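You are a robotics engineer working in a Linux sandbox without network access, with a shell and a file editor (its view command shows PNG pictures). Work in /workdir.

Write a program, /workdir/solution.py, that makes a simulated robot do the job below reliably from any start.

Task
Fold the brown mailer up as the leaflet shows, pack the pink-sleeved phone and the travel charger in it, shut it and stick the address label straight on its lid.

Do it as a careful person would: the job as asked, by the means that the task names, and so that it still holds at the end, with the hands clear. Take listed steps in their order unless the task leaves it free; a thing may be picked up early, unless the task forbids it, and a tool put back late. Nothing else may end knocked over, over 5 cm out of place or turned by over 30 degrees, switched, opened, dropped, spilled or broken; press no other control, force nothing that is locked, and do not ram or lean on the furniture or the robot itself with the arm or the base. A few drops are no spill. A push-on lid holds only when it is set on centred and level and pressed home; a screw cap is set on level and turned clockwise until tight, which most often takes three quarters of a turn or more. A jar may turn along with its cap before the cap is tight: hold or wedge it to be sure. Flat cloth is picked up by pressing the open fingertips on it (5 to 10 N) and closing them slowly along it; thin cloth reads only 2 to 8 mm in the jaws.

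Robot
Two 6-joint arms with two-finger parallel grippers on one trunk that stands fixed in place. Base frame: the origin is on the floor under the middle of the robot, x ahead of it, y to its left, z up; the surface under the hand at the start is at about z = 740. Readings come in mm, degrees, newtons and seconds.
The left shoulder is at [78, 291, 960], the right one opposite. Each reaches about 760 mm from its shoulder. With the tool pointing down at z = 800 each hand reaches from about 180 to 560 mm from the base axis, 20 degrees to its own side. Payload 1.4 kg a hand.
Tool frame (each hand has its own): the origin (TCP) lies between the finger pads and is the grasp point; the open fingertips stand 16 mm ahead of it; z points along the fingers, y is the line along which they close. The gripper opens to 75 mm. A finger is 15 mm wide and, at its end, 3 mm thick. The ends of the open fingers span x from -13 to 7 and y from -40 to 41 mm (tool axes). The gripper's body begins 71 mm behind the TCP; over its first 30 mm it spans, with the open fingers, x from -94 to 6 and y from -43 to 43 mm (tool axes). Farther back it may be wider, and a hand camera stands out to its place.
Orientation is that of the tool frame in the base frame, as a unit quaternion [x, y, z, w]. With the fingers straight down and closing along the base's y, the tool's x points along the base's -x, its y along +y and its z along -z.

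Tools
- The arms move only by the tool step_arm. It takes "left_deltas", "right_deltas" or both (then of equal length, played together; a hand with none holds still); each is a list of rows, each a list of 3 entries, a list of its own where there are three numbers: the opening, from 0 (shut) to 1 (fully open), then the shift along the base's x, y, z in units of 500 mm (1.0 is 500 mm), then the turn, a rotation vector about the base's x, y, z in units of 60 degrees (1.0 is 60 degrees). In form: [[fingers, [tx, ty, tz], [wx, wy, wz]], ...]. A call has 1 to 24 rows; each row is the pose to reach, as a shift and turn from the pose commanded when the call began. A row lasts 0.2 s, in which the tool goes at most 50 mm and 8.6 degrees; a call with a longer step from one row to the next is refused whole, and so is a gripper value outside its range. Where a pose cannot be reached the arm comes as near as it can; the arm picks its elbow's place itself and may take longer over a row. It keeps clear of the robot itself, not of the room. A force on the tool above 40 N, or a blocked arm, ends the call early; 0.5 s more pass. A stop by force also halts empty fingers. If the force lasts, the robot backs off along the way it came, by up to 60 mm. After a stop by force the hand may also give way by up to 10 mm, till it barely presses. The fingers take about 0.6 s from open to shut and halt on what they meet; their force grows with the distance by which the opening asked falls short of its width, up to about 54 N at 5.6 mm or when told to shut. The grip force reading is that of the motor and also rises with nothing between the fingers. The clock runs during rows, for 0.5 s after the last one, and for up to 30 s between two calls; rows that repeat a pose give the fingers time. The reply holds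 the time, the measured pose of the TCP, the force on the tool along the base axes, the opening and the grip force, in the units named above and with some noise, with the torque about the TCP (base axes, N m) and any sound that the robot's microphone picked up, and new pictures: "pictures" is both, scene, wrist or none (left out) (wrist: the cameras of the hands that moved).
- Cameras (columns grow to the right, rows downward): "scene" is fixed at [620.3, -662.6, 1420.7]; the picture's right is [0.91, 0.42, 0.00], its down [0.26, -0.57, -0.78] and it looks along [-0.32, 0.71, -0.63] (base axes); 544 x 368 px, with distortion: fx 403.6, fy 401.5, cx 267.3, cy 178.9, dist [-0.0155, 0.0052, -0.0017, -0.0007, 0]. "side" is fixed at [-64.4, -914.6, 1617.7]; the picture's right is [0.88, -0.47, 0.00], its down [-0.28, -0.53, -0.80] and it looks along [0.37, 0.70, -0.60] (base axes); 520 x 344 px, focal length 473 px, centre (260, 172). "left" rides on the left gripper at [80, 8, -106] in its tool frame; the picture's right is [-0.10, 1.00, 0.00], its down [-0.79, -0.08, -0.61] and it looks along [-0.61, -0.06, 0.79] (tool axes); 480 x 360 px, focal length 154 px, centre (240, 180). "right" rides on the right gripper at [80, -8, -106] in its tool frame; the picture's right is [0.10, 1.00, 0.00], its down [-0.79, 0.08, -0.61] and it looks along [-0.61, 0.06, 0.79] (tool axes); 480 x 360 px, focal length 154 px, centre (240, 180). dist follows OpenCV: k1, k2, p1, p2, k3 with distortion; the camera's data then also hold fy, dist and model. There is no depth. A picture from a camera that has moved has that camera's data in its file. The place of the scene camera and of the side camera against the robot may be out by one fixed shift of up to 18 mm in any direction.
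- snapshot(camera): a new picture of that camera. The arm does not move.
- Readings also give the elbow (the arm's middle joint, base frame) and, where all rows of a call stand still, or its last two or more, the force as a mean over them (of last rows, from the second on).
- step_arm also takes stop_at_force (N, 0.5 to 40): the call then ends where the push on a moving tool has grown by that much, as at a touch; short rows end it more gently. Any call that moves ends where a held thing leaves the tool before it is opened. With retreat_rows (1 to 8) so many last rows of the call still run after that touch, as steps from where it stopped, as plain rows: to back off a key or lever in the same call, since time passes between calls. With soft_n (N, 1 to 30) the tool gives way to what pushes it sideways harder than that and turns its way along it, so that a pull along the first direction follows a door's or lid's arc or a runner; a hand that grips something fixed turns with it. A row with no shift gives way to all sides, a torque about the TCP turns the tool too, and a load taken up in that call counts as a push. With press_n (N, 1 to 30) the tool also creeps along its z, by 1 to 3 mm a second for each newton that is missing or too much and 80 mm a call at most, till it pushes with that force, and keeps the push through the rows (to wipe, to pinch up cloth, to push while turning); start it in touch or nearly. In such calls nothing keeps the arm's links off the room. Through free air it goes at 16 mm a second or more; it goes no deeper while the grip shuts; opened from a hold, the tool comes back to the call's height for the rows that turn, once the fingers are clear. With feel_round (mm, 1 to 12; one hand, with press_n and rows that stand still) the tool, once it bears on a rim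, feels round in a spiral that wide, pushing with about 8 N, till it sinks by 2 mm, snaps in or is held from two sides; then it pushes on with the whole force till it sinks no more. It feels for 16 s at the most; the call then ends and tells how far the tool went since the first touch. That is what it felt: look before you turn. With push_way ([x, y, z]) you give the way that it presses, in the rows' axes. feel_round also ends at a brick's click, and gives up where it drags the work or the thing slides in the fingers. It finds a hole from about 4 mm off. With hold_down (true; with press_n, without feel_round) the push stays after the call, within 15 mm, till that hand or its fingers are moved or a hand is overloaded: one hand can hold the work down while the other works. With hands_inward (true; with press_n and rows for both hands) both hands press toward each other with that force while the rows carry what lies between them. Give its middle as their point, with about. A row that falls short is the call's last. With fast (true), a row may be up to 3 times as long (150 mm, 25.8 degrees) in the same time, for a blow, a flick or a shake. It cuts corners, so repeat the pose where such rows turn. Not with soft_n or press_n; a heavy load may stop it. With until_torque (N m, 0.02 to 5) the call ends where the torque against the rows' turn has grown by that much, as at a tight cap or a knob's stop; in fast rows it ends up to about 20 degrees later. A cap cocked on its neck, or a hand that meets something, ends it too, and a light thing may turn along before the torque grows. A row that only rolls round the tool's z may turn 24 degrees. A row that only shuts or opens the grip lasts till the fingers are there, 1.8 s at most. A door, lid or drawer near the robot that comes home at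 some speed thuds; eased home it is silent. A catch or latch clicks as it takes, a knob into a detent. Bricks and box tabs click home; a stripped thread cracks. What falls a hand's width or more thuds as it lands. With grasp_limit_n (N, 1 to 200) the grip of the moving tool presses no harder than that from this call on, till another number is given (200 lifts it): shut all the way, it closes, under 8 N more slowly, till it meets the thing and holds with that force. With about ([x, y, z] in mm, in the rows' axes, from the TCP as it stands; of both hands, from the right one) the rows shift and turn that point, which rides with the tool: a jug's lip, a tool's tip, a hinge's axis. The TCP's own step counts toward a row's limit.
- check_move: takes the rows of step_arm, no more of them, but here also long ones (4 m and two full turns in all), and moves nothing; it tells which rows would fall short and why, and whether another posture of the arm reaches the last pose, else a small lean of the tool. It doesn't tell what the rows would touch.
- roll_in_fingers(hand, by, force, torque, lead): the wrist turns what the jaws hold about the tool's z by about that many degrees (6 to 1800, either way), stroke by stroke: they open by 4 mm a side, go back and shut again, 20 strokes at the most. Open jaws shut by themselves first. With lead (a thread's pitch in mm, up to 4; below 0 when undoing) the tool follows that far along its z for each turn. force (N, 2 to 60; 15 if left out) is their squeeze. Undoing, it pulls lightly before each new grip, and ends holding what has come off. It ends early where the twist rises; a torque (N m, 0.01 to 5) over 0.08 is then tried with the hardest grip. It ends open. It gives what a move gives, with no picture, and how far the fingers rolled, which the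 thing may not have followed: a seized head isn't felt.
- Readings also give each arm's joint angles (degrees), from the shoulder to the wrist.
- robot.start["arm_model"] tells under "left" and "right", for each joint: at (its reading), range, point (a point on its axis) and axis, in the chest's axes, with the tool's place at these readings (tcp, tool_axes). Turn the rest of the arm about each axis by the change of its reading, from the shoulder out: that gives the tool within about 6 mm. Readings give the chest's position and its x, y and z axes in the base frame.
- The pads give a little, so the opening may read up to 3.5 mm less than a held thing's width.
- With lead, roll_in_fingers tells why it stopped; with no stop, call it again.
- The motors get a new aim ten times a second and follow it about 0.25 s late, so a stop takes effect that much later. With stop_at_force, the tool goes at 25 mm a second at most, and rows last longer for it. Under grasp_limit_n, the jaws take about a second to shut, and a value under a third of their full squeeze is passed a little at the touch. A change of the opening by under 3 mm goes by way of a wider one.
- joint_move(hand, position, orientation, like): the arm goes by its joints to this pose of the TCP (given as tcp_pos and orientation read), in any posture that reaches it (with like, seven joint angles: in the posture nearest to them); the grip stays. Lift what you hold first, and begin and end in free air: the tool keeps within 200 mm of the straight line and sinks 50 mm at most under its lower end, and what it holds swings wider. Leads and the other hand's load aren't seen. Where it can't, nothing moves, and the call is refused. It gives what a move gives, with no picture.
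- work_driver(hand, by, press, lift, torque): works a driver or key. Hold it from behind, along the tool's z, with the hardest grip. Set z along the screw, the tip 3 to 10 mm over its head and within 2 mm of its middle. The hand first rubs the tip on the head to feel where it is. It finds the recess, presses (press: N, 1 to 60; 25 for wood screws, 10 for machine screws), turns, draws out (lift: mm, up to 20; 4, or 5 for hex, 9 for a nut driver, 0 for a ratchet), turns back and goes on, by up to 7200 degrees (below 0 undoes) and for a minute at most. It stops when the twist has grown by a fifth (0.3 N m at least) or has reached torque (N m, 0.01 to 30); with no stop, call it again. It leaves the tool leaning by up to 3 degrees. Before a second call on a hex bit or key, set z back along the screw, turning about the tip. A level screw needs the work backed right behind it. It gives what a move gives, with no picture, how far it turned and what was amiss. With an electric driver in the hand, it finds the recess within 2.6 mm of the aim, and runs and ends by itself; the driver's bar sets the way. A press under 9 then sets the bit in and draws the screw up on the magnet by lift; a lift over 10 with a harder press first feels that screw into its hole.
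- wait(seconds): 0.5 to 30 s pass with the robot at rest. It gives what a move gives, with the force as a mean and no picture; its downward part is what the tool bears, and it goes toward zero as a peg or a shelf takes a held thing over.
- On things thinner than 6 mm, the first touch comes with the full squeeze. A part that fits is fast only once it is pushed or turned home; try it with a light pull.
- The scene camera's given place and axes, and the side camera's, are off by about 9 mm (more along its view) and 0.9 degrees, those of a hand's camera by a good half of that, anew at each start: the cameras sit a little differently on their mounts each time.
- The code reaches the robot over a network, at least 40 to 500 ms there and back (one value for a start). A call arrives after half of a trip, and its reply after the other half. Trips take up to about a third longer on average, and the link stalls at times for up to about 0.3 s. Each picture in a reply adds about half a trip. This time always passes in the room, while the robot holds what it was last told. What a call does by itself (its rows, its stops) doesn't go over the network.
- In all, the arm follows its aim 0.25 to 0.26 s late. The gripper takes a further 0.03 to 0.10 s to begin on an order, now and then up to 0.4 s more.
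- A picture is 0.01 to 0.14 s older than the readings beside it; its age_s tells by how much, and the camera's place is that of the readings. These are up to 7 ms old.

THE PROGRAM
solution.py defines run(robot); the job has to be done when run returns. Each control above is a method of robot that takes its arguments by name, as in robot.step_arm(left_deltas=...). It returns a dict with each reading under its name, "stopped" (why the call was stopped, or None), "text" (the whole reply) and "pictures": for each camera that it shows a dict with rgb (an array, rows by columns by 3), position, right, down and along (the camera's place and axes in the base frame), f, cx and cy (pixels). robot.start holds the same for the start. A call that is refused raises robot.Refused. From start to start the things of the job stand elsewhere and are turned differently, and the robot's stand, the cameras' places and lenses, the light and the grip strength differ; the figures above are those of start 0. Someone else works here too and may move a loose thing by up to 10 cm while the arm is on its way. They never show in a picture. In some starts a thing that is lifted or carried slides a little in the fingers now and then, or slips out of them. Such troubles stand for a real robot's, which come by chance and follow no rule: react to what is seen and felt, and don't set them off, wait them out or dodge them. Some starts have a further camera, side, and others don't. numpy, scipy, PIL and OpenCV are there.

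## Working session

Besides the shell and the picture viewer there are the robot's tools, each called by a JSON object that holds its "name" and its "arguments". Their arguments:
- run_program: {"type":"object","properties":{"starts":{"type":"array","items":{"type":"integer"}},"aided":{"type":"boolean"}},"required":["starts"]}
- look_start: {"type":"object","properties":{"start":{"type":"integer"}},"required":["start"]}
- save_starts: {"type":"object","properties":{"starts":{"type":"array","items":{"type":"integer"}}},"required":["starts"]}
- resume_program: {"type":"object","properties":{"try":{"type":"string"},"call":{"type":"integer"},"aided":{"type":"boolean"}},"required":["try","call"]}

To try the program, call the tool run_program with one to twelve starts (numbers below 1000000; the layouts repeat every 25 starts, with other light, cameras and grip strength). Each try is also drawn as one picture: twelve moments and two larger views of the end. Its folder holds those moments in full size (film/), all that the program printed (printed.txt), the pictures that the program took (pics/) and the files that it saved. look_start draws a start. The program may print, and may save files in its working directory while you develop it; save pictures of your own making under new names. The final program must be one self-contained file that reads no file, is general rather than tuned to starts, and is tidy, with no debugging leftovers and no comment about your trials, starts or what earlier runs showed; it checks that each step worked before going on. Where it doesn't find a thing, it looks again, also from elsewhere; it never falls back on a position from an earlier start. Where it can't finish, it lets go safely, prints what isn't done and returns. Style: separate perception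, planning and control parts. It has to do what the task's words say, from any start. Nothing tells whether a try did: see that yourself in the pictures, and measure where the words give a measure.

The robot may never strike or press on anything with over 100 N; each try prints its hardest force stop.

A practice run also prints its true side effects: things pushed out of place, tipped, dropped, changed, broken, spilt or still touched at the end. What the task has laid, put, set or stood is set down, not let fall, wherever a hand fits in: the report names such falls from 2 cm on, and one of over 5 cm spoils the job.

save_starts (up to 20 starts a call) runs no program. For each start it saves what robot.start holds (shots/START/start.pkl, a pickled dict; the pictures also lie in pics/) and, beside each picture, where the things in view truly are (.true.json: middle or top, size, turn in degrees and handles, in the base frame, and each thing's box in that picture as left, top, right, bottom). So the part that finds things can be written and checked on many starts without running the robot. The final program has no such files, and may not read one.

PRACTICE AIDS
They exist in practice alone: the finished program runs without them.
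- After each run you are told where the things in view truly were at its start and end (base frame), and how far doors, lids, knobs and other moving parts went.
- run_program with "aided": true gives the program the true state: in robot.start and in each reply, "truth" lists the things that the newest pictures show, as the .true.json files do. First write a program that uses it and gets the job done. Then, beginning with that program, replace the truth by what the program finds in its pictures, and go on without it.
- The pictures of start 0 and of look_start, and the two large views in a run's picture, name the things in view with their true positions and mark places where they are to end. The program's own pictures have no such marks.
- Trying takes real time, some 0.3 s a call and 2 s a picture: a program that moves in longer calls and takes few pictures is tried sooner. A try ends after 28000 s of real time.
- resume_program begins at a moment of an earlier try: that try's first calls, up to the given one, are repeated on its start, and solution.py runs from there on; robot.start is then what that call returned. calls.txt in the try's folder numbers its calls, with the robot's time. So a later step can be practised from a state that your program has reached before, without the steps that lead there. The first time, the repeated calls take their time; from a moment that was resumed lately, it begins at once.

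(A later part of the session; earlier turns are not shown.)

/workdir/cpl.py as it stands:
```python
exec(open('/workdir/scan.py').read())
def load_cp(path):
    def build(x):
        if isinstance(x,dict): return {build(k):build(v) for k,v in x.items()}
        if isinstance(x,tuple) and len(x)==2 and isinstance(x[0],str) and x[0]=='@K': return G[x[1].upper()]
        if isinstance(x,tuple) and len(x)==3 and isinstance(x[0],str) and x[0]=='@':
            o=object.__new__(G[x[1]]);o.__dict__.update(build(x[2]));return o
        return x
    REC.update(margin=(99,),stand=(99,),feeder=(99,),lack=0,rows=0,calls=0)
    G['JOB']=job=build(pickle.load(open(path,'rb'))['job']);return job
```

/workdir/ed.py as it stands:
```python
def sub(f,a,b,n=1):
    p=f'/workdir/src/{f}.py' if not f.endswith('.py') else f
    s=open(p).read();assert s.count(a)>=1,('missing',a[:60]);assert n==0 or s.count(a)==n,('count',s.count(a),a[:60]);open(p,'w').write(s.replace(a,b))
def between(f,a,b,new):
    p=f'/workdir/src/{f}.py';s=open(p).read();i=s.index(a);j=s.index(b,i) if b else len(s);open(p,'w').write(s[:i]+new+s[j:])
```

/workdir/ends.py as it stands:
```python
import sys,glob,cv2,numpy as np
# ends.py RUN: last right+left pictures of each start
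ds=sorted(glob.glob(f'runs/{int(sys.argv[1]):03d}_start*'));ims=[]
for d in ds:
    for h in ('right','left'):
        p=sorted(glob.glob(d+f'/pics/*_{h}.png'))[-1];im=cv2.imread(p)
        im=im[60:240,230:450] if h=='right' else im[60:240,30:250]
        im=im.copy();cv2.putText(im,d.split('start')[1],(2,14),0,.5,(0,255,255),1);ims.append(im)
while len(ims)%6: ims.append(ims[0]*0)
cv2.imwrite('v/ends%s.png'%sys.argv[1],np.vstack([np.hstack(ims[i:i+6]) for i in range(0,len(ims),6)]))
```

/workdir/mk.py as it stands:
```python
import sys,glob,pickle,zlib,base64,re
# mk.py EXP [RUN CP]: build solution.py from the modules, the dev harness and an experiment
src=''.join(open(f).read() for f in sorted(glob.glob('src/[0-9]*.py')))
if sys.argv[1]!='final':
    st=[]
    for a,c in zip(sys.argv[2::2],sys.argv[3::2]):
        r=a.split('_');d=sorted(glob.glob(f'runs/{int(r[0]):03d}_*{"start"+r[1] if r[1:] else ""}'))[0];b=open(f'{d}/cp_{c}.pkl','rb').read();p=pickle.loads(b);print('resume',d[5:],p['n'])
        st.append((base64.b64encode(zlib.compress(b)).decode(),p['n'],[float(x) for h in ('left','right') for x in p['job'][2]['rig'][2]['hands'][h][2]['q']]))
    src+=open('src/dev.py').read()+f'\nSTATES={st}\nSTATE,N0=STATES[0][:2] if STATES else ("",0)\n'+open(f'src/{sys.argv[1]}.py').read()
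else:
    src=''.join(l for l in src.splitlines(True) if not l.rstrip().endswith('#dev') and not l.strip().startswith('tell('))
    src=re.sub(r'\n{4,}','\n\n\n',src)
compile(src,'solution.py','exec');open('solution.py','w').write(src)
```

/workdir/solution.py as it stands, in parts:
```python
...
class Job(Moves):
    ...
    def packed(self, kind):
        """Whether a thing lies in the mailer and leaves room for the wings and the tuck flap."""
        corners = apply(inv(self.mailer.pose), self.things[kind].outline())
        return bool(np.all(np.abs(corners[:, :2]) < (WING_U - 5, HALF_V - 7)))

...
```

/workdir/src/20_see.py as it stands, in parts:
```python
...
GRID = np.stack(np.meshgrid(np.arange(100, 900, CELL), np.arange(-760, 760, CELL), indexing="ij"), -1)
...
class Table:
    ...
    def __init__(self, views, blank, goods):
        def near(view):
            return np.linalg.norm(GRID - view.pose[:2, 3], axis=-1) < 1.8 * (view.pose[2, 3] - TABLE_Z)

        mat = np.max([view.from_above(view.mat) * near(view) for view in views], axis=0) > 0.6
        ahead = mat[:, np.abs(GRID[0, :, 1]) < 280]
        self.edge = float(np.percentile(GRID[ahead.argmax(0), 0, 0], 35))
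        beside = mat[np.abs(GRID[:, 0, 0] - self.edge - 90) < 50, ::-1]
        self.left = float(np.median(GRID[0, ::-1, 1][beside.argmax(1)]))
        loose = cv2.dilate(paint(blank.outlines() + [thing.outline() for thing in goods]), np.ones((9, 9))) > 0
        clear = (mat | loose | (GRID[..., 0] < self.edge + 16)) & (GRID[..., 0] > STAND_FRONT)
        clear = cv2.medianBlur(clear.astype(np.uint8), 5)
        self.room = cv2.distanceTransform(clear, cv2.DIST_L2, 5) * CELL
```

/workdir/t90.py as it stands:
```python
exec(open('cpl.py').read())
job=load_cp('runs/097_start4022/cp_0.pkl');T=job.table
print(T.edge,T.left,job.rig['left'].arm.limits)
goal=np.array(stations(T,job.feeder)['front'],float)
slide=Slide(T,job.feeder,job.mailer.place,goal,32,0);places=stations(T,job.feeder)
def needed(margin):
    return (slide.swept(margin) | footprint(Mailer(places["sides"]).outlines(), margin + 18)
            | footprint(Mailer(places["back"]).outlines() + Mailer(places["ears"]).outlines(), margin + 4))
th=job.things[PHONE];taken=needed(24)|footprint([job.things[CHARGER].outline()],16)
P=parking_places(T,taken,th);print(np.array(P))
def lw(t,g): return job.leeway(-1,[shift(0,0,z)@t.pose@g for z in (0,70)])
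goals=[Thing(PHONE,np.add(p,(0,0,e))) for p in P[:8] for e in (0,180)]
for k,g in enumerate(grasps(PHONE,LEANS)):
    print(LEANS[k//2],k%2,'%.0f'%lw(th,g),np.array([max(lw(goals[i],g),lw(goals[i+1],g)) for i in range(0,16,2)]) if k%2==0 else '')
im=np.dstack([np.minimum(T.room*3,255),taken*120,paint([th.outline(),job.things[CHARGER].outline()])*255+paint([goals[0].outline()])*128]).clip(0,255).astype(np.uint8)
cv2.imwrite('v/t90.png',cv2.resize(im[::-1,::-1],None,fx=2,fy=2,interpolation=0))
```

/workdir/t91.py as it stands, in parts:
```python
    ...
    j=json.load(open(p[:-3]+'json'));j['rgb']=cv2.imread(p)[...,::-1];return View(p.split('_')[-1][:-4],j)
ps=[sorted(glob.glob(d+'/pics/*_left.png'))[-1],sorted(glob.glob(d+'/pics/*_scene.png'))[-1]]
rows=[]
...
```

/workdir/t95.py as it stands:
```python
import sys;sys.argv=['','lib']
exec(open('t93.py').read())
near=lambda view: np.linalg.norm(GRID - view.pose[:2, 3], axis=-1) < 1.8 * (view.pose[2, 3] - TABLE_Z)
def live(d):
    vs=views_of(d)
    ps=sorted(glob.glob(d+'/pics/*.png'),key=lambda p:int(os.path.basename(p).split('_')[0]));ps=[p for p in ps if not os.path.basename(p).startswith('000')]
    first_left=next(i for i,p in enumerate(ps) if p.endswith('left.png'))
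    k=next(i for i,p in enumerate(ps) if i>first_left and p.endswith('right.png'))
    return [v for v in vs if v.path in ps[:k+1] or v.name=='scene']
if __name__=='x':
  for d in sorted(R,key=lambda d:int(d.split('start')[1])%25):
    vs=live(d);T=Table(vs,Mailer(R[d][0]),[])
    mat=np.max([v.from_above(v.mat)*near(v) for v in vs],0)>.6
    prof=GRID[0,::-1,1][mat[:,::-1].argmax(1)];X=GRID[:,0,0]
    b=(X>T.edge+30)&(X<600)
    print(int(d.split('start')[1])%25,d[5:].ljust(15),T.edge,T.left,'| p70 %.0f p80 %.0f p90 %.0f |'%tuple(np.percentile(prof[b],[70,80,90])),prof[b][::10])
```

```bash
cd /workdir && python3 - <<'EOF'
from ed import *
sub('20_see','''        beside = mat[np.abs(GRID[:, 0, 0] - self.edge - 90) < 50, ::-1]
        self.left = float(np.median(GRID[0, ::-1, 1][beside.argmax(1)]))
''','''        beside = mat[(GRID[:, 0, 0] > self.edge + 30) & (GRID[:, 0, 0] < 600), ::-1]
        self.left = float(np.percentile(GRID[0, ::-1, 1][beside.argmax(1)], 80))    # parts of that edge may be out of view
''')
EOF
python3 t95.py | awk '{print $1,$2,$3,$4}' | column -c 160; cat src/60_job.py; sed -n 195,230p src/40_plan.py
```

```text
# ============================================================================ the job

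def angles(crease, *values):
    return [{crease: angle} for angle in values]


class Job(Moves):
    """The steps of the job. Each acts, looks whether it worked, and tries again if not."""

    def attempt(self, name, step):
        """Run a step; after trouble, leave the hands clear and say what went wrong."""
        try:
            step(self)
            return True
        except (Trouble, ValueError) as trouble:
            print(f"could not {name}: {trouble}")
            self.back_off()
            if self.table:
                with suppress(Trouble, ValueError):
                    self.inspect()
            return False

    @contextmanager
    def trying(self):
        """Guards a move that may be tried again: after trouble the hands are drawn clear."""
        try:
            yield
        except Trouble as trouble:
            print(f"trying again: {trouble}")
            self.back_off()

    def achieve(self, station, act, choices, done, tries=5):
        """Bring the mailer to a station and act on it till the pictures show that it is done."""
        for _ in range(tries):
            if done(self.mailer.folds):
                break
            self.bring(station)
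            with self.trying():
                act()
            self.inspect(*choices)
        if not done(self.mailer.folds):
            raise Trouble(f"the card did not stay folded in {tries} tries")

    def bring(self, station):
        """Slide the mailer to a station: in a cage while it is flat, later by its front wall."""
        goal = np.array(stations(self.table, self.feeder)[station], float)
        for attempt in range(10):
            place, flat = self.mailer.place, self.mailer.folds["front"] < 60
            leniency = 1 + 0.15 * attempt
            if np.linalg.norm(goal[:2] - place[:2]) < 10 * leniency and abs(wrap(goal[2] - place[2])) < 3.5 * leniency:
                return
            with self.trying():
                if flat:
                    self.slide(goal)
                else:
                    self.carry(-1 if goal[1] + place[1] > 150 else 1, goal)
            self.inspect()
        raise Trouble("the mailer does not follow the hands")

    def slide(self, goal):
        """Move the flat blank toward a place, with as much room between hand and feeder as there is."""
        for margin, stretch in ((32, 0), (14, 0), (14, 25), (-1, 25), (-1, 60)):
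            slide = Slide(self.table, self.feeder, self.mailer.place, goal, margin, stretch)
            cage, places = slide.first_stroke()
            print('   slide', margin, stretch, cage, len(places), len(slide.places), places[-1:]) #dev
            if len(places) > 1:
                self.make_room(slide)
                return self.shove(cage, places)
        raise Trouble("the hands reach no two opposite corners of the blank")

    def make_room(self, slide):
        """Put the phone and the charger aside if they lie where the blank is going to be."""
        places = stations(self.table, self.feeder)

        def needed(margin):
            return (slide.swept(margin) | footprint(Mailer(places["sides"]).outlines(), margin + 18)
                    | footprint(Mailer(places["back"]).outlines() + Mailer(places["ears"]).outlines(), margin + 4))

        for kind in (PHONE, CHARGER):
            if np.any(needed(10) & (paint([self.things[kind].outline()]) > 0)):
                self.put_aside(kind, needed(24))

    def put_aside(self, kind, taken):
        other = self.things[CHARGER if kind is PHONE else PHONE]
        places = parking_places(self.table, taken | footprint([other.outline()], 16), self.things[kind])
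        goals = [Thing(kind, np.add(place, (0, 0, end))) for place in places[:8] for end in (0, 180)]
        if not self.transfer(kind, goals, LEANS, 50):
            raise Trouble(f"the left hand does not reach the {kind.name}")

    def transfer(self, kind, goals, leans, height):
        """Move the phone or the charger to the first of these places that the left hand can take it to."""
        for _ in range(4):
            thing = self.things[kind]
            options = ((grasp, goal) for grasp in grasps(kind, leans) if self.can_grasp(thing, grasp)
                       for goal in goals if self.can_grasp(goal, grasp))
            grasp, goal = next(options, (None, None))
            if grasp is None:
                return False
            try:
                self.park(1)
                self.travel(-1, Stop(shift(0, 0, 70 + 2 * min(thing.foot, 10)) @ thing.pose @ grasp, OPEN))
                if self.look_again(kind):
                    self.pick(self.things[kind], grasp)
                    self.bring_over(goal, grasp, height)
                    if goal.foot:
                        self.confirm_mailer("right")
                    self.set_down(goal, grasp, height)
                    self.things[kind] = goal
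                    self.look_again(kind)
                    return True
            except Trouble as trouble:
                if isinstance(trouble, OutOfReach):
                    self.barred.append(self.rig["left"].goal)
                self.recover(kind, grasp)
                raise
        raise Trouble(f"the {kind.name} is never where it was seen")

    def can_grasp(self, thing, grasp):
        pose = thing.pose @ grasp
        barred = any(np.linalg.norm(difference(pose, other) * (1, 1, 0, 2, 2, 2)) < 16 for other in self.barred)
        return not barred and self.leeway(-1, [shift(0, 0, z) @ pose for z in (0, 70)]) > 5

    def look_again(self, kind):
        """Find a thing anew from where the hand for it is; tells whether it lies about where it was thought to."""
        view, thing = self.rig.look("right" if kind is LABEL else "left"), self.things[kind]
        fit = Fit([view], thing, (8, 8, 6), reaches=(10, 6, 3, 3))
        print('   again', kind.name, fit.model.place - thing.place, fit.inliers, round(fit.share, 2), round(fit.found, 2)) #dev
        on_mat = kind is not LABEL and not self.packed(kind)
        if fit.inliers > 40 and fit.share > (0.8 if on_mat else 0.6) and shows(view, fit.model):
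            self.things[kind] = fit.model
            return True
        self.locate(kind, [view])
        return False

    def locate(self, kind, views=()):
        """Find a thing on the table, or else in the open mailer."""
        try:
            self.search(kind, views)
        except Trouble:
            if kind is LABEL or self.mailer.folds["outer", 1] < 80:
                raise
            self.inspect()
            self.travel(-1, self.at(-1, 0, 0, CARRY_HEIGHT, 90, 5, gap=OPEN))
            view = self.rig.look("left")
            fit = find_thing(view, kind, self.foot_in_mailer(kind))
            if not fit:
                raise
            self.things[kind] = fit.model

    def recover(self, kind, grasp):
        """After trouble with the phone or the charger: put it back if it is still held, and look for it."""
        if abs(self.rig["left"].gap - kind.size[1]) < 4:
            with suppress(Trouble):
                self.bring_over(self.things[kind], grasp, CARRY_HEIGHT)
                self.set_down(self.things[kind], grasp, CARRY_HEIGHT)
        self.back_off()
        self.locate(kind)

    def fold_front(self):
        self.achieve("front", lambda: self.raise_front(1),
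                     [angles("front", 0, 15, 26, 40, 55, 70, 85), angles(("front_ear", 1), -42, -28, -14, 0, 20, 35),
                      angles(("front_ear", -1), -42, -28, -14, 0)],
                     lambda folds: folds["front"] > 68)

    def fold_back(self):
        self.achieve("back", lambda: self.raise_back(1),
                     [angles("back", 0, 12, 24, 40, 52, 66, 76, 85), angles(("back_ear", 1), -28, -14, 0, 20, 35),
                      angles(("back_ear", -1), -28, -14, 0)],
                     lambda folds: folds["back"] > 74)

    def fold_ears(self):
        for wall, side in (("front", -1), ("front", 1), ("back", 1), ("back", -1)):
            ear = (wall + "_ear", side)
            self.achieve("ears", lambda: self.fold_ear(side, wall), [angles(ear, *range(-40, 96, 15))],
                         lambda folds: folds[ear] > 68)

    def fold_sides(self):
        for side in (-1, 1):
            if side not in self.locked:
                self.fold_side(side)
                self.locked.add(side)

    def fold_side(self, side):
        """Roll a side wall over the ears; both of its tabs click as they go home."""
        def roll():
            self.rig.clicks = 0
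            self.roll_side(side)
            self.lock_side(side)

        creases = [(name, side) for name in SIDE_CREASES]
        states = [dict(zip(creases, folds)) for folds in ((0, 0, 0), (20, 0, 0), (45, 0, 0), (50, 45, 10), (52, 48, 38),
                                                          (52, 46, 64), (15, 48, 64), (90, 90, 90))]
        self.achieve("sides", roll, [states], lambda folds: folds["outer", side] > 80)
        for along in (-8, -26, 0):
            self.press_home(side, along)
            if self.rig.clicks >= 2:
                break
        self.park(side)

    def packed(self, kind):
        """Whether a thing lies in the mailer and leaves room for the wings and the tuck flap."""
        corners = apply(inv(self.mailer.pose), self.things[kind].outline())
        return bool(np.all(np.abs(corners[:, :2]) < (WING_U - 5, HALF_V - 7)))

    def foot_in_mailer(self, kind):
        return CARD + PHONE.size[2] * (kind is CHARGER and self.packed(PHONE))

    def pack(self):
        """Lay the phone in the middle of the mailer and the charger on it."""
        for kind in (PHONE, CHARGER):
            for _ in range(6):
                if self.packed(kind):
                    break
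                self.bring("packing")
                place = (*apply(self.mailer.pose, (0, -1, 0))[:2], self.mailer.place[2])
                goals = [Thing(kind, np.add(place, (0, 0, end)), self.foot_in_mailer(kind)) for end in (0, 180)]
                with self.trying():
                    if not self.transfer(kind, goals, LEANS[:1], CARRY_HEIGHT):
                        self.put_aside(kind, footprint(self.mailer.outlines(), 40))
                self.inspect()
                print('   packed', kind.name, apply(inv(self.mailer.pose), self.things[kind].pose[:3, 3]), wrap(self.things[kind].place[2] - self.mailer.place[2], 180)) #dev
            if not self.packed(kind):
                raise Trouble(f"the {kind.name} does not lie in the mailer")

    def fold_wings(self):
        for side in (1, -1):
            self.achieve("lid", lambda: self.fold_wing(side), [angles(("wing", side), 0, 25, 50, 70, 92)],
                         lambda folds: folds["wing", side] > 75)

    def shut(self):
        def close():
            self.crank_tuck(1)
            self.shut_lid(-1)

        states = [{"back": back, "lid": lid, "tuck": tuck} for back, lid, tuck in
                  ((85, 0, 0), (85, 0, 38), (88, 22, 50), (89, 35, 55), (90, 51, 47), (90, 70, 90), (90, 90, 90))]
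        self.achieve("lid", close, [states], lambda folds: folds["lid"] > 82)

    def take_label(self):
        """Draw the label off the feeder. If it has left it at an earlier try, it still clings to the finger."""
        def reach(turns):
            return self.leeway(1, [label.pose @ label_stance(v, z, 50, *turns) for v, z in ((-58, 40), (-41, -9), (0, 85))])

        for _ in range(4):
            try:
                label = self.search(LABEL)
            except Trouble:
                if self.label_turns:
                    return
                raise
            turns = next((turns for turns in LABEL_TURNS if reach(turns) > 10), max(LABEL_TURNS, key=reach))
            print('   label turns', turns, reach(turns)) #dev
            for _ in range(3):
                if turns[1] < 0 and self.mailer.place[2] < -68:
                    self.swing_box(np.array([404.0, 20, -62]))
                    self.inspect()
            self.travel(1, Stop(label.pose @ label_stance(-58, 40, 50, *turns), 50))
            if self.look_again(LABEL):
                self.label_turns = turns
                self.peel_label(self.things[LABEL], turns)
                if not shows(self.rig.look("right"), self.things[LABEL]):
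                    return
        raise Trouble("the label does not come off the feeder")

    def label_on_lid(self):
        """The label's place in the mailer's frame (u, v and its turn), or None if it is not on the lid."""
        views = self.inspect()
        label = Thing(LABEL, (*apply(self.mailer.pose, (LABEL_U, 0, 0))[:2], self.mailer.place[2]), LID_TOP - 2)
        fit = Fit(views, label, (12, 12, 8), reaches=(12, 7, 4, 3))
        place = (*apply(inv(self.mailer.pose), fit.model.pose[:3, 3])[:2], wrap(fit.model.place[2] - self.mailer.place[2]))
        print('   label on lid', np.array(place), fit.inliers, fit.share) #dev
        return place if fit.inliers > 40 else None

    def place_label(self):
        for _ in range(2):
            with self.trying():
                self.take_label()
                self.lay_label(self.label_turns[1:])
            if self.label_on_lid():
                return
        raise Trouble("the label is not on the lid")

    def press_label(self):
        place = self.label_on_lid()
        if place:
            self.wipe_label(*place[:2])
            place = self.label_on_lid()
        if not place or abs(place[2]) > 10:
            raise Trouble("the label does not sit straight on the lid")

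    STEPS = [("find the things", Bench.survey), ("fold up the front wall", fold_front), ("fold up the back wall", fold_back),
             ("fold in the ears", fold_ears), ("fold the side walls", fold_sides), ("pack the phone and the charger", pack),
             ("fold the lid's wings", fold_wings), ("shut the lid", shut), ("lay the label on the lid", place_label),
             ("press the label down", press_label)]


def run(robot):
    job = Job(robot)
    for number, (name, step) in enumerate(Job.STEPS):
        if not any(job.attempt(name, step) for _ in range(2)):
            print("Not done: " + "; ".join(name for name, _ in Job.STEPS[number:]) + ".")
            return
    print("The mailer is folded, packed, shut and labelled.")


def stations(table, feeder):
    """The mailer's place for each part of the work: where the hands reach it and have room."""
    line = work_line(feeder)
    x = next((x for x in (400, 392, 385) if table.room[paint(Mailer((x, line, -80)).outlines()) > 0].min() > 12), 378)
    y = max(min(line, 45), line - 53)
    return {"front": (max(x, table.edge + 78), line, -80), "back": (min(x, 388), line, -100),
            "ears": (400 - max(0, y - 50) / 15, y, -90 + np.clip((y - 45) / 8, 0, 9)),
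            "sides": (400, max(line, work_line(feeder, 322, 430)), -90), "packing": (400, 20, -65), "lid": (404, 20, -90)}


def grasps(kind, leans=((5, 0),)):
    """Fingertip poses, in a thing's own frame, that take it across its width from either end."""
    return [rz(end) @ stance(-1, 0, 0, kind.size[2] - 11, 90, pitch, roll) for pitch, roll in leans for end in (0, 180)]


LEANS = sorted(((pitch, roll) for pitch in (5, 20, 35, 50) for roll in (0, -12, 12, -24, 24)), key=lambda l: l[0] + 3 * abs(l[1]))


def parking_places(table, taken, thing):
    """Places clear of the `taken` cells where the left hand can leave a thing, the handiest first."""
    free = ((table.room > 16) & (GRID[..., 0] > table.edge + 12) & ~taken).astype(np.float32)
    span = np.linalg.norm(GRID - SHOULDERS[0], axis=-1)
    cost = (np.abs(span - 350) + 0.3 * np.abs(GRID[..., 1] - thing.place[1]) + 2 * np.maximum(90 - table.room, 0)
            + 3 * np.maximum(GRID[..., 1] + 130 - table.left, 0))
    places = []
    for yaw in range(-180, 0, 15):
        crowded = 1 - cv2.filter2D(free, -1, stencil([rectangle(thing.kind.size[0] + 8, 84)], yaw))
        total = cost + 5000 * crowded + 1e4 * (GRID[..., 1] < 100)
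        places.append((total.min() + abs(yaw + 135) / 3, (*GRID[np.unravel_index(total.argmin(), total.shape)], yaw)))
    return [place for _, place in sorted(places)]


def footprint(polygons, margin):
    return cv2.distanceTransform((paint(polygons) == 0).astype(np.uint8), cv2.DIST_L2, 5) * CELL <= marginbash: column: command not found
```

```bash
cd /workdir && python3 ends.py 96
```

```text
(no output)
```

View /workdir/v/ends96.png

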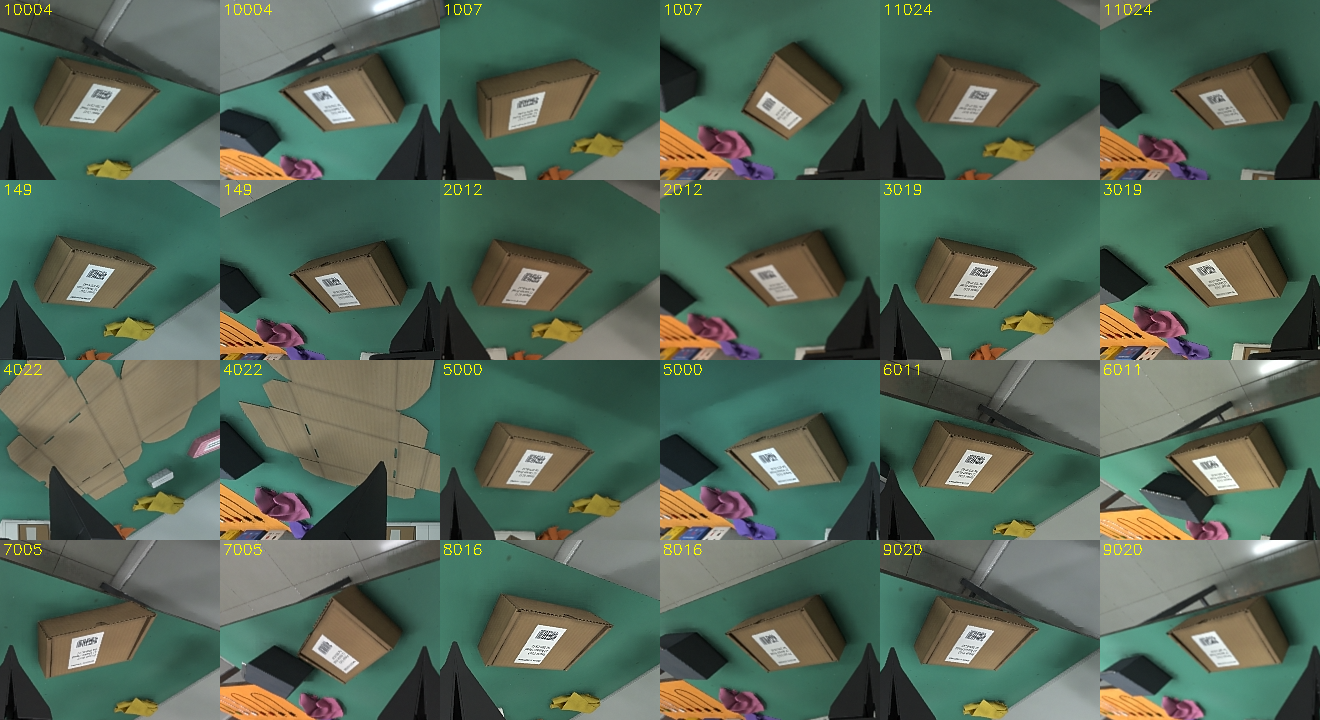

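```bash
cd /workdir && cat > packed.py <<'EOF'
import sys,glob,os,cv2,numpy as np
# packed.py RUN [starts]: the left pictures around the end of packing
ds=[d for d in sorted(glob.glob(f'runs/{int(sys.argv[1]):03d}_start*')) if not sys.argv[2:] or d.split('start')[1] in sys.argv[2:]];ims=[]
for d in ds:
    ps=sorted(glob.glob(d+'/pics/*_left.png'),key=lambda p:int(os.path.basename(p).split('_')[0]))
    for k in (-10,-9,-8):
        im=cv2.resize(cv2.imread(ps[k])[40:320,100:380],(220,220));cv2.putText(im,d.split('start')[1],(2,14),0,.5,(0,255,255),1);ims.append(im)
while len(ims)%6: ims.append(ims[0]*0)
cv2.imwrite('v/packed%s.png'%sys.argv[1],np.vstack([np.hstack(ims[i:i+6]) for i in range(0,len(ims),6)]))
EOF
python3 packed.py 96 2012 8016 9020 11024; sed -i 's/;T=job.table$/;T=job.table;T.left=578/' t90.py; python3 t90.py | head -24; python3 mk.py final; diff sol_094.py solution.py; awk 'length>130' solution.py
```

```text
176.0 578 [[-148.  -88.    2.  -88.    2. -118.]
 [ 173.  118.  175.   88.  178.  118.]]
[[ 412.  388. -135.]
 [ 416.  400. -120.]
 [ 416.  400. -105.]
 [ 412.  388.  -90.]
 [ 412.  388. -150.]
 [ 416.  396.  -75.]
 [ 412.  388. -180.]
 [ 412.  364. -165.]
 [ 416.  400.  -60.]
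 [ 412.  388.  -15.]
 [ 416.  408.  -30.]
 [ 416.  408.  -45.]]
(5, 0) 0 37 [39. 38. 37. 38. 39. 35. 39. 40.]
(5, 0) 1 -inf 
(20, 0) 0 25 [58. 54. 48. 38. 56. 27. 56. 54.]
(20, 0) 1 -inf 
(35, 0) 0 10 [42. 49. 52. 31. 39. 18. 39. 37.]
(35, 0) 1 -inf 
(5, -12) 0 28 [29. 24. 21. 21. 33. 36. 42. 37.]
(5, -12) 1 0 
(5, 12) 0 37 [47. 50. 53. 47. 43. 33. 33. 40.]
(5, 12) 1 -inf 
620,621c620,621
<         beside = mat[np.abs(GRID[:, 0, 0] - self.edge - 90) < 50, ::-1]
<         self.left = float(np.median(GRID[0, ::-1, 1][beside.argmax(1)]))
---
>         beside = mat[(GRID[:, 0, 0] > self.edge + 30) & (GRID[:, 0, 0] < 600), ::-1]
>         self.left = float(np.percentile(GRID[0, ::-1, 1][beside.argmax(1)], 80))    # parts of that edge may be out of view
```

View /workdir/v/packed96.png

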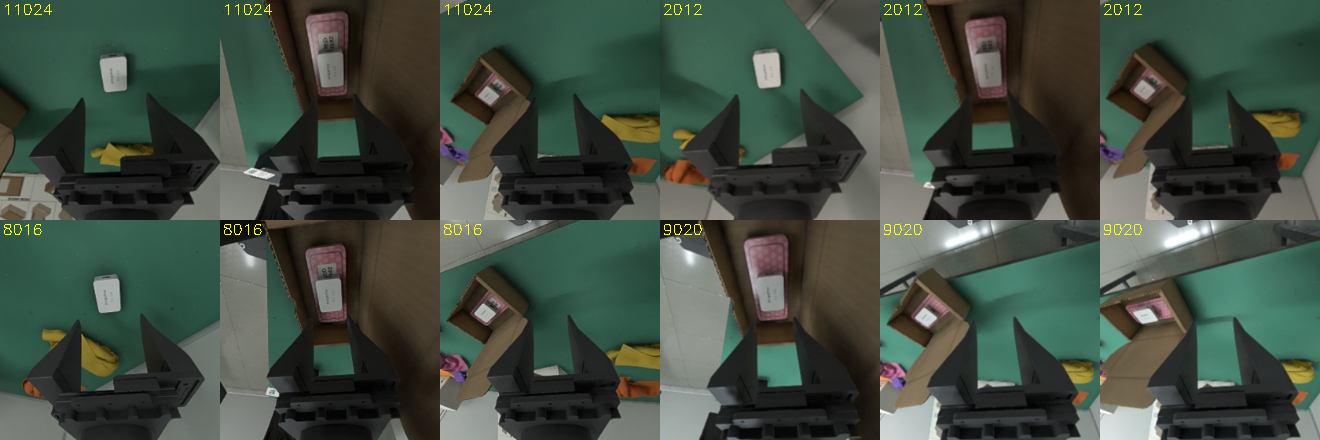

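```bash
cd /workdir && cp solution.py sol_098.py && rm -rf src_bak15 && cp -r src src_bak15
```

```text
(no output)
```

{"name": "run_program", "arguments": {"starts": [4022,12022,13019,14007,15000,16023,17021,18001,19014,20018,21003,22009]}}

```text
start 4022: the program ran to its end; ended at 1194 s after 621 calls; force stops 0; side effects: none; picture: runs/098_start4022/film.png
truly, at the start (base frame, mm): brown mailer middle [411.0, -37.0, 741.0], turned 62.0 degrees; pink-sleeved phone middle [293.0, 322.0, 748.0], turned -48.0 degrees; brown mailer inside top [407.0, -35.0, 743.0], turned 62.0 degrees; travel charger middle [437.0, 276.0, 749.0], turned 151.0 degrees; address label middle [276.0, -352.0, 815.0], turned -103.0 degrees; brown mailer left back ear middle [280.0, -102.0, 741.0], turned to 0.0 degrees (shut 90.0, open 0.0); brown mailer left outer wall middle [350.0, -149.0, 741.0], turned to -0.0 degrees (shut 90.0, open 0.0); brown mailer right lid wing middle [312.0, 139.0, 741.0], turned to 0.0 degrees (shut 90.0, open 0.0); brown mailer left wall top middle [335.0, -178.0, 741.0], turned to 0.0 degrees (shut 90.0, open 0.0); brown mailer right back ear middle [394.0, 108.0, 741.0], turned to 0.0 degrees (shut 90.0, open 0.0); brown mailer back wall middle [335.0, 4.0, 741.0], turned to -0.0 degrees (shut 90.0, open 0.0); brown mailer left inner wall middle [320.0, -206.0, 741.0], turned to 0.0 degrees (shut 90.0, open 0.0); brown mailer left lid wing middle [209.0, -51.0, 741.0], turned to 0.0 degrees (shut 90.0, open 0.0); brown mailer left front ear middle [428.0, -182.0, 741.0], turned to -0.0 degrees (shut 90.0, open 0.0); brown mailer lid middle [262.0, 44.0, 741.0], turned to -0.0 degrees (shut 90.0, open 0.0); brown mailer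 front wall middle [486.0, -77.0, 741.0], turned to 0.0 degrees (shut 90.0, open 0.0)
truly, at the end (base frame, mm): brown mailer middle [402.0, 26.0, 741.0], turned -89.0 degrees; pink-sleeved phone middle [401.0, 26.0, 751.0], turned -89.0 degrees; brown mailer inside top [406.0, 26.0, 743.0], turned -89.0 degrees; travel charger middle [402.0, 30.0, 769.0], turned 92.0 degrees; address label middle [404.0, 6.0, 799.0], turned -89.0 degrees; brown mailer right wall top middle [405.0, -69.0, 800.0], turned to 83.4 degrees (shut 90.0, open 0.0); brown mailer left wall top middle [400.0, 121.0, 800.0], turned to 79.8 degrees (shut 90.0, open 0.0); brown mailer right front ear middle [372.0, -70.0, 770.0], turned to 89.5 degrees (shut 90.0, open 0.0); brown mailer left front ear middle [368.0, 120.0, 770.0], turned to 89.5 degrees (shut 90.0, open 0.0); brown mailer right outer wall middle [405.0, -72.0, 771.0], turned to 89.5 degrees (shut 90.0, open 0.0); brown mailer left outer wall middle [400.0, 125.0, 771.0], turned to 89.6 degrees (shut 90.0, open 0.0); brown mailer right inner wall middle [404.0, -65.0, 772.0], turned to 95.8 degrees (shut 90.0, open 0.0); brown mailer left inner wall middle [401.0, 117.0, 772.0], turned to 99.4 degrees (shut 90.0, open 0.0); brown mailer right lid wing middle [405.0, -61.0, 776.0], turned to 91.0 degrees (shut 90.0, open 0.0); brown mailer left lid wing middle [401.0, 113.0, 776.0], turned to 90.2 degrees (shut 90.0, open 0.0); brown mailer left back ear middle [431.0, 122.0, 769.0], turned to 89.5 degrees (shut 90.0, open 0.0)
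truly, parts that move: brown mailer left back ear turns from 90 (shut) to 0 (open) degrees: 0 at the start, -29.1 to 172 on the way, 89.5 at the end; brown mailer left outer wall turns from 90 (shut) to 0 (open) degrees: -0 at the start, -0.2 to 91.4 on the way, 89.6 at the end; brown mailer right lid wing turns from 90 (shut) to 0 (open) degrees: 0 at the start, -8.4 to 172 on the way, 91 at the end; brown mailer left wall top turns from 90 (shut) to 0 (open) degrees: 0 at the start, 0 to 80.4 on the way, 79.8 at the end; brown mailer right back ear turns from 90 (shut) to 0 (open) degrees: 0 at the start, -29.9 to 172 on the way, 89.5 at the end; brown mailer back wall turns from 90 (shut) to 0 (open) degrees: -0 at the start, -0 to 149.4 on the way, 91.3 at the end; brown mailer left inner wall turns from 90 (shut) to 0 (open) degrees: 0 at the start, 0 to 112.5 on the way, 99.4 at the end; brown mailer left lid wing turns from 90 (shut) to 0 (open) degrees: 0 at the start, -0.1 to 172 on the way, 90.2 at the end
The mailer is folded, packed, shut and labelled.

start 12022: the program ran to its end; ended at 1379 s after 610 calls; force stops 0; side effects: none; picture: runs/098_start12022/film.png
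truly, at the start (base frame, mm): brown mailer middle [411.0, -37.0, 741.0], turned 62.0 degrees; pink-sleeved phone middle [293.0, 322.0, 748.0], turned -48.0 degrees; brown mailer inside top [407.0, -35.0, 743.0], turned 62.0 degrees; travel charger middle [438.0, 276.0, 749.0], turned 151.0 degrees; address label middle [275.0, -352.0, 815.0], turned -103.0 degrees; brown mailer left back ear middle [280.0, -102.0, 741.0], turned to 0.0 degrees (shut 90.0, open 0.0); brown mailer left outer wall middle [350.0, -149.0, 741.0], turned to -0.0 degrees (shut 90.0, open 0.0); brown mailer left wall top middle [335.0, -178.0, 741.0], turned to 0.0 degrees (shut 90.0, open 0.0); brown mailer right lid wing middle [312.0, 139.0, 741.0], turned to 0.0 degrees (shut 90.0, open 0.0); brown mailer left inner wall middle [320.0, -206.0, 741.0], turned to 0.0 degrees (shut 90.0, open 0.0); brown mailer right back ear middle [394.0, 108.0, 741.0], turned to 0.0 degrees (shut 90.0, open 0.0); brown mailer left lid wing middle [209.0, -51.0, 741.0], turned to 0.0 degrees (shut 90.0, open 0.0); brown mailer left front ear middle [428.0, -183.0, 741.0], turned to -0.0 degrees (shut 90.0, open 0.0); brown mailer back wall middle [335.0, 4.0, 741.0], turned to -0.0 degrees (shut 90.0, open 0.0); brown mailer lid middle [262.0, 44.0, 741.0], turned to -0.0 degrees (shut 90.0, open 0.0); brown mailer right wall top middle [487.0, 103.0, 741.0], turned to 0.0 degrees (shut 90.0, open 0.0)
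truly, at the end (base frame, mm): brown mailer middle [397.0, 23.0, 741.0], turned -88.0 degrees; pink-sleeved phone middle [396.0, 25.0, 751.0], turned -88.0 degrees; travel charger middle [397.0, 20.0, 769.0], turned 93.0 degrees; address label middle [398.0, 3.0, 799.0], turned -88.0 degrees; brown mailer left wall top middle [394.0, 118.0, 800.0], turned to 83.4 degrees (shut 90.0, open 0.0); brown mailer right wall top middle [400.0, -73.0, 800.0], turned to 83.9 degrees (shut 90.0, open 0.0); brown mailer left outer wall middle [394.0, 121.0, 771.0], turned to 89.6 degrees (shut 90.0, open 0.0); brown mailer right outer wall middle [400.0, -76.0, 771.0], turned to 89.5 degrees (shut 90.0, open 0.0); brown mailer left front ear middle [361.0, 117.0, 770.0], turned to 89.5 degrees (shut 90.0, open 0.0); brown mailer left inner wall middle [394.0, 114.0, 772.0], turned to 95.9 degrees (shut 90.0, open 0.0); brown mailer right inner wall middle [399.0, -69.0, 772.0], turned to 95.3 degrees (shut 90.0, open 0.0); brown mailer left lid wing middle [394.0, 109.0, 776.0], turned to 91.7 degrees (shut 90.0, open 0.0); brown mailer right lid wing middle [400.0, -64.0, 776.0], turned to 91.4 degrees (shut 90.0, open 0.0); brown mailer left back ear middle [425.0, 119.0, 769.0], turned to 89.5 degrees (shut 90.0, open 0.0); label feeder middle [317.0, -362.0, 777.0], turned -103.0 degrees; brown mailer lid middle [397.0, 23.0, 797.0], turned to 91.1 degrees (shut 90.0, open 0.0)
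truly, parts that move: brown mailer left back ear turns from 90 (shut) to 0 (open) degrees: 0 at the start, -25.6 to 172 on the way, 89.5 at the end; brown mailer left outer wall turns from 90 (shut) to 0 (open) degrees: -0 at the start, -0.2 to 90.5 on the way, 89.6 at the end; brown mailer left wall top turns from 90 (shut) to 0 (open) degrees: 0 at the start, 0 to 91 on the way, 83.4 at the end; brown mailer right lid wing turns from 90 (shut) to 0 (open) degrees: 0 at the start, -2.5 to 172 on the way, 91.4 at the end; brown mailer left inner wall turns from 90 (shut) to 0 (open) degrees: 0 at the start, 0 to 111.8 on the way, 95.9 at the end; brown mailer right back ear turns from 90 (shut) to 0 (open) degrees: 0 at the start, -27 to 171.9 on the way, 89.5 at the end; brown mailer left lid wing turns from 90 (shut) to 0 (open) degrees: 0 at the start, -0.1 to 172 on the way, 91.7 at the end; brown mailer left front ear turns from 90 (shut) to 0 (open) degrees: -0 at the start, -52.2 to 172 on the way, 89.5 at the end
The mailer is folded, packed, shut and labelled.

start 13019: the program ran to its end; ended at 1167 s after 528 calls; force stops 0; side effects: none; picture: runs/098_start13019/film.png
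truly, at the start (base frame, mm): brown mailer middle [480.0, 66.0, 741.0], turned -152.0 degrees; pink-sleeved phone middle [331.0, 246.0, 748.0], turned 101.0 degrees; brown mailer inside top [482.0, 62.0, 743.0], turned -152.0 degrees; travel charger middle [452.0, 325.0, 749.0], turned 28.0 degrees; address label middle [293.0, -356.0, 815.0], turned -89.0 degrees; brown mailer right inner wall middle [310.0, -23.0, 741.0], turned to 0.0 degrees (shut 90.0, open 0.0); brown mailer right wall top middle [338.0, -9.0, 741.0], turned to 0.0 degrees (shut 90.0, open 0.0); brown mailer right back ear middle [413.0, -65.0, 741.0], turned to 0.0 degrees (shut 90.0, open 0.0); brown mailer right outer wall middle [367.0, 6.0, 741.0], turned to -0.0 degrees (shut 90.0, open 0.0); brown mailer right lid wing middle [463.0, -136.0, 741.0], turned to 0.0 degrees (shut 90.0, open 0.0); brown mailer right front ear middle [335.0, 84.0, 741.0], turned to -0.0 degrees (shut 90.0, open 0.0); brown mailer front wall middle [440.0, 141.0, 741.0], turned to 0.0 degrees (shut 90.0, open 0.0); brown mailer back wall middle [520.0, -10.0, 741.0], turned to -0.0 degrees (shut 90.0, open 0.0); brown mailer lid middle [559.0, -84.0, 741.0], turned to -0.0 degrees (shut 90.0, open 0.0); label feeder middle [336.0, -355.0, 777.0], turned -89.0 degrees; brown mailer tuck flap middle [596.0, -155.0, 741.0], turned to -0.0 degrees (shut 90.0, open 0.0)
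truly, at the end (base frame, mm): brown mailer middle [399.0, 16.0, 741.0], turned -89.0 degrees; brown mailer inside top [403.0, 16.0, 743.0], turned -89.0 degrees; address label middle [398.0, -7.0, 799.0], turned -89.0 degrees; brown mailer right wall top middle [401.0, -79.0, 800.0], turned to 84.3 degrees (shut 90.0, open 0.0); brown mailer left wall top middle [396.0, 111.0, 800.0], turned to 84.6 degrees (shut 90.0, open 0.0); brown mailer right front ear middle [368.0, -80.0, 770.0], turned to 89.5 degrees (shut 90.0, open 0.0); brown mailer right outer wall middle [401.0, -82.0, 771.0], turned to 89.5 degrees (shut 90.0, open 0.0); brown mailer left front ear middle [364.0, 111.0, 770.0], turned to 89.5 degrees (shut 90.0, open 0.0); brown mailer left outer wall middle [396.0, 115.0, 771.0], turned to 89.5 degrees (shut 90.0, open 0.0); brown mailer right inner wall middle [401.0, -75.0, 772.0], turned to 94.9 degrees (shut 90.0, open 0.0); brown mailer right lid wing middle [401.0, -70.0, 776.0], turned to 91.5 degrees (shut 90.0, open 0.0); brown mailer left inner wall middle [396.0, 108.0, 772.0], turned to 94.6 degrees (shut 90.0, open 0.0); brown mailer left lid wing middle [397.0, 103.0, 776.0], turned to 90.7 degrees (shut 90.0, open 0.0); brown mailer left back ear middle [427.0, 112.0, 769.0], turned to 89.5 degrees (shut 90.0, open 0.0); brown mailer right back ear middle [432.0, -78.0, 769.0], turned to 89.5 degrees (shut 90.0, open 0.0); label feeder middle [336.0, -355.0, 777.0], turned -89.0 degrees
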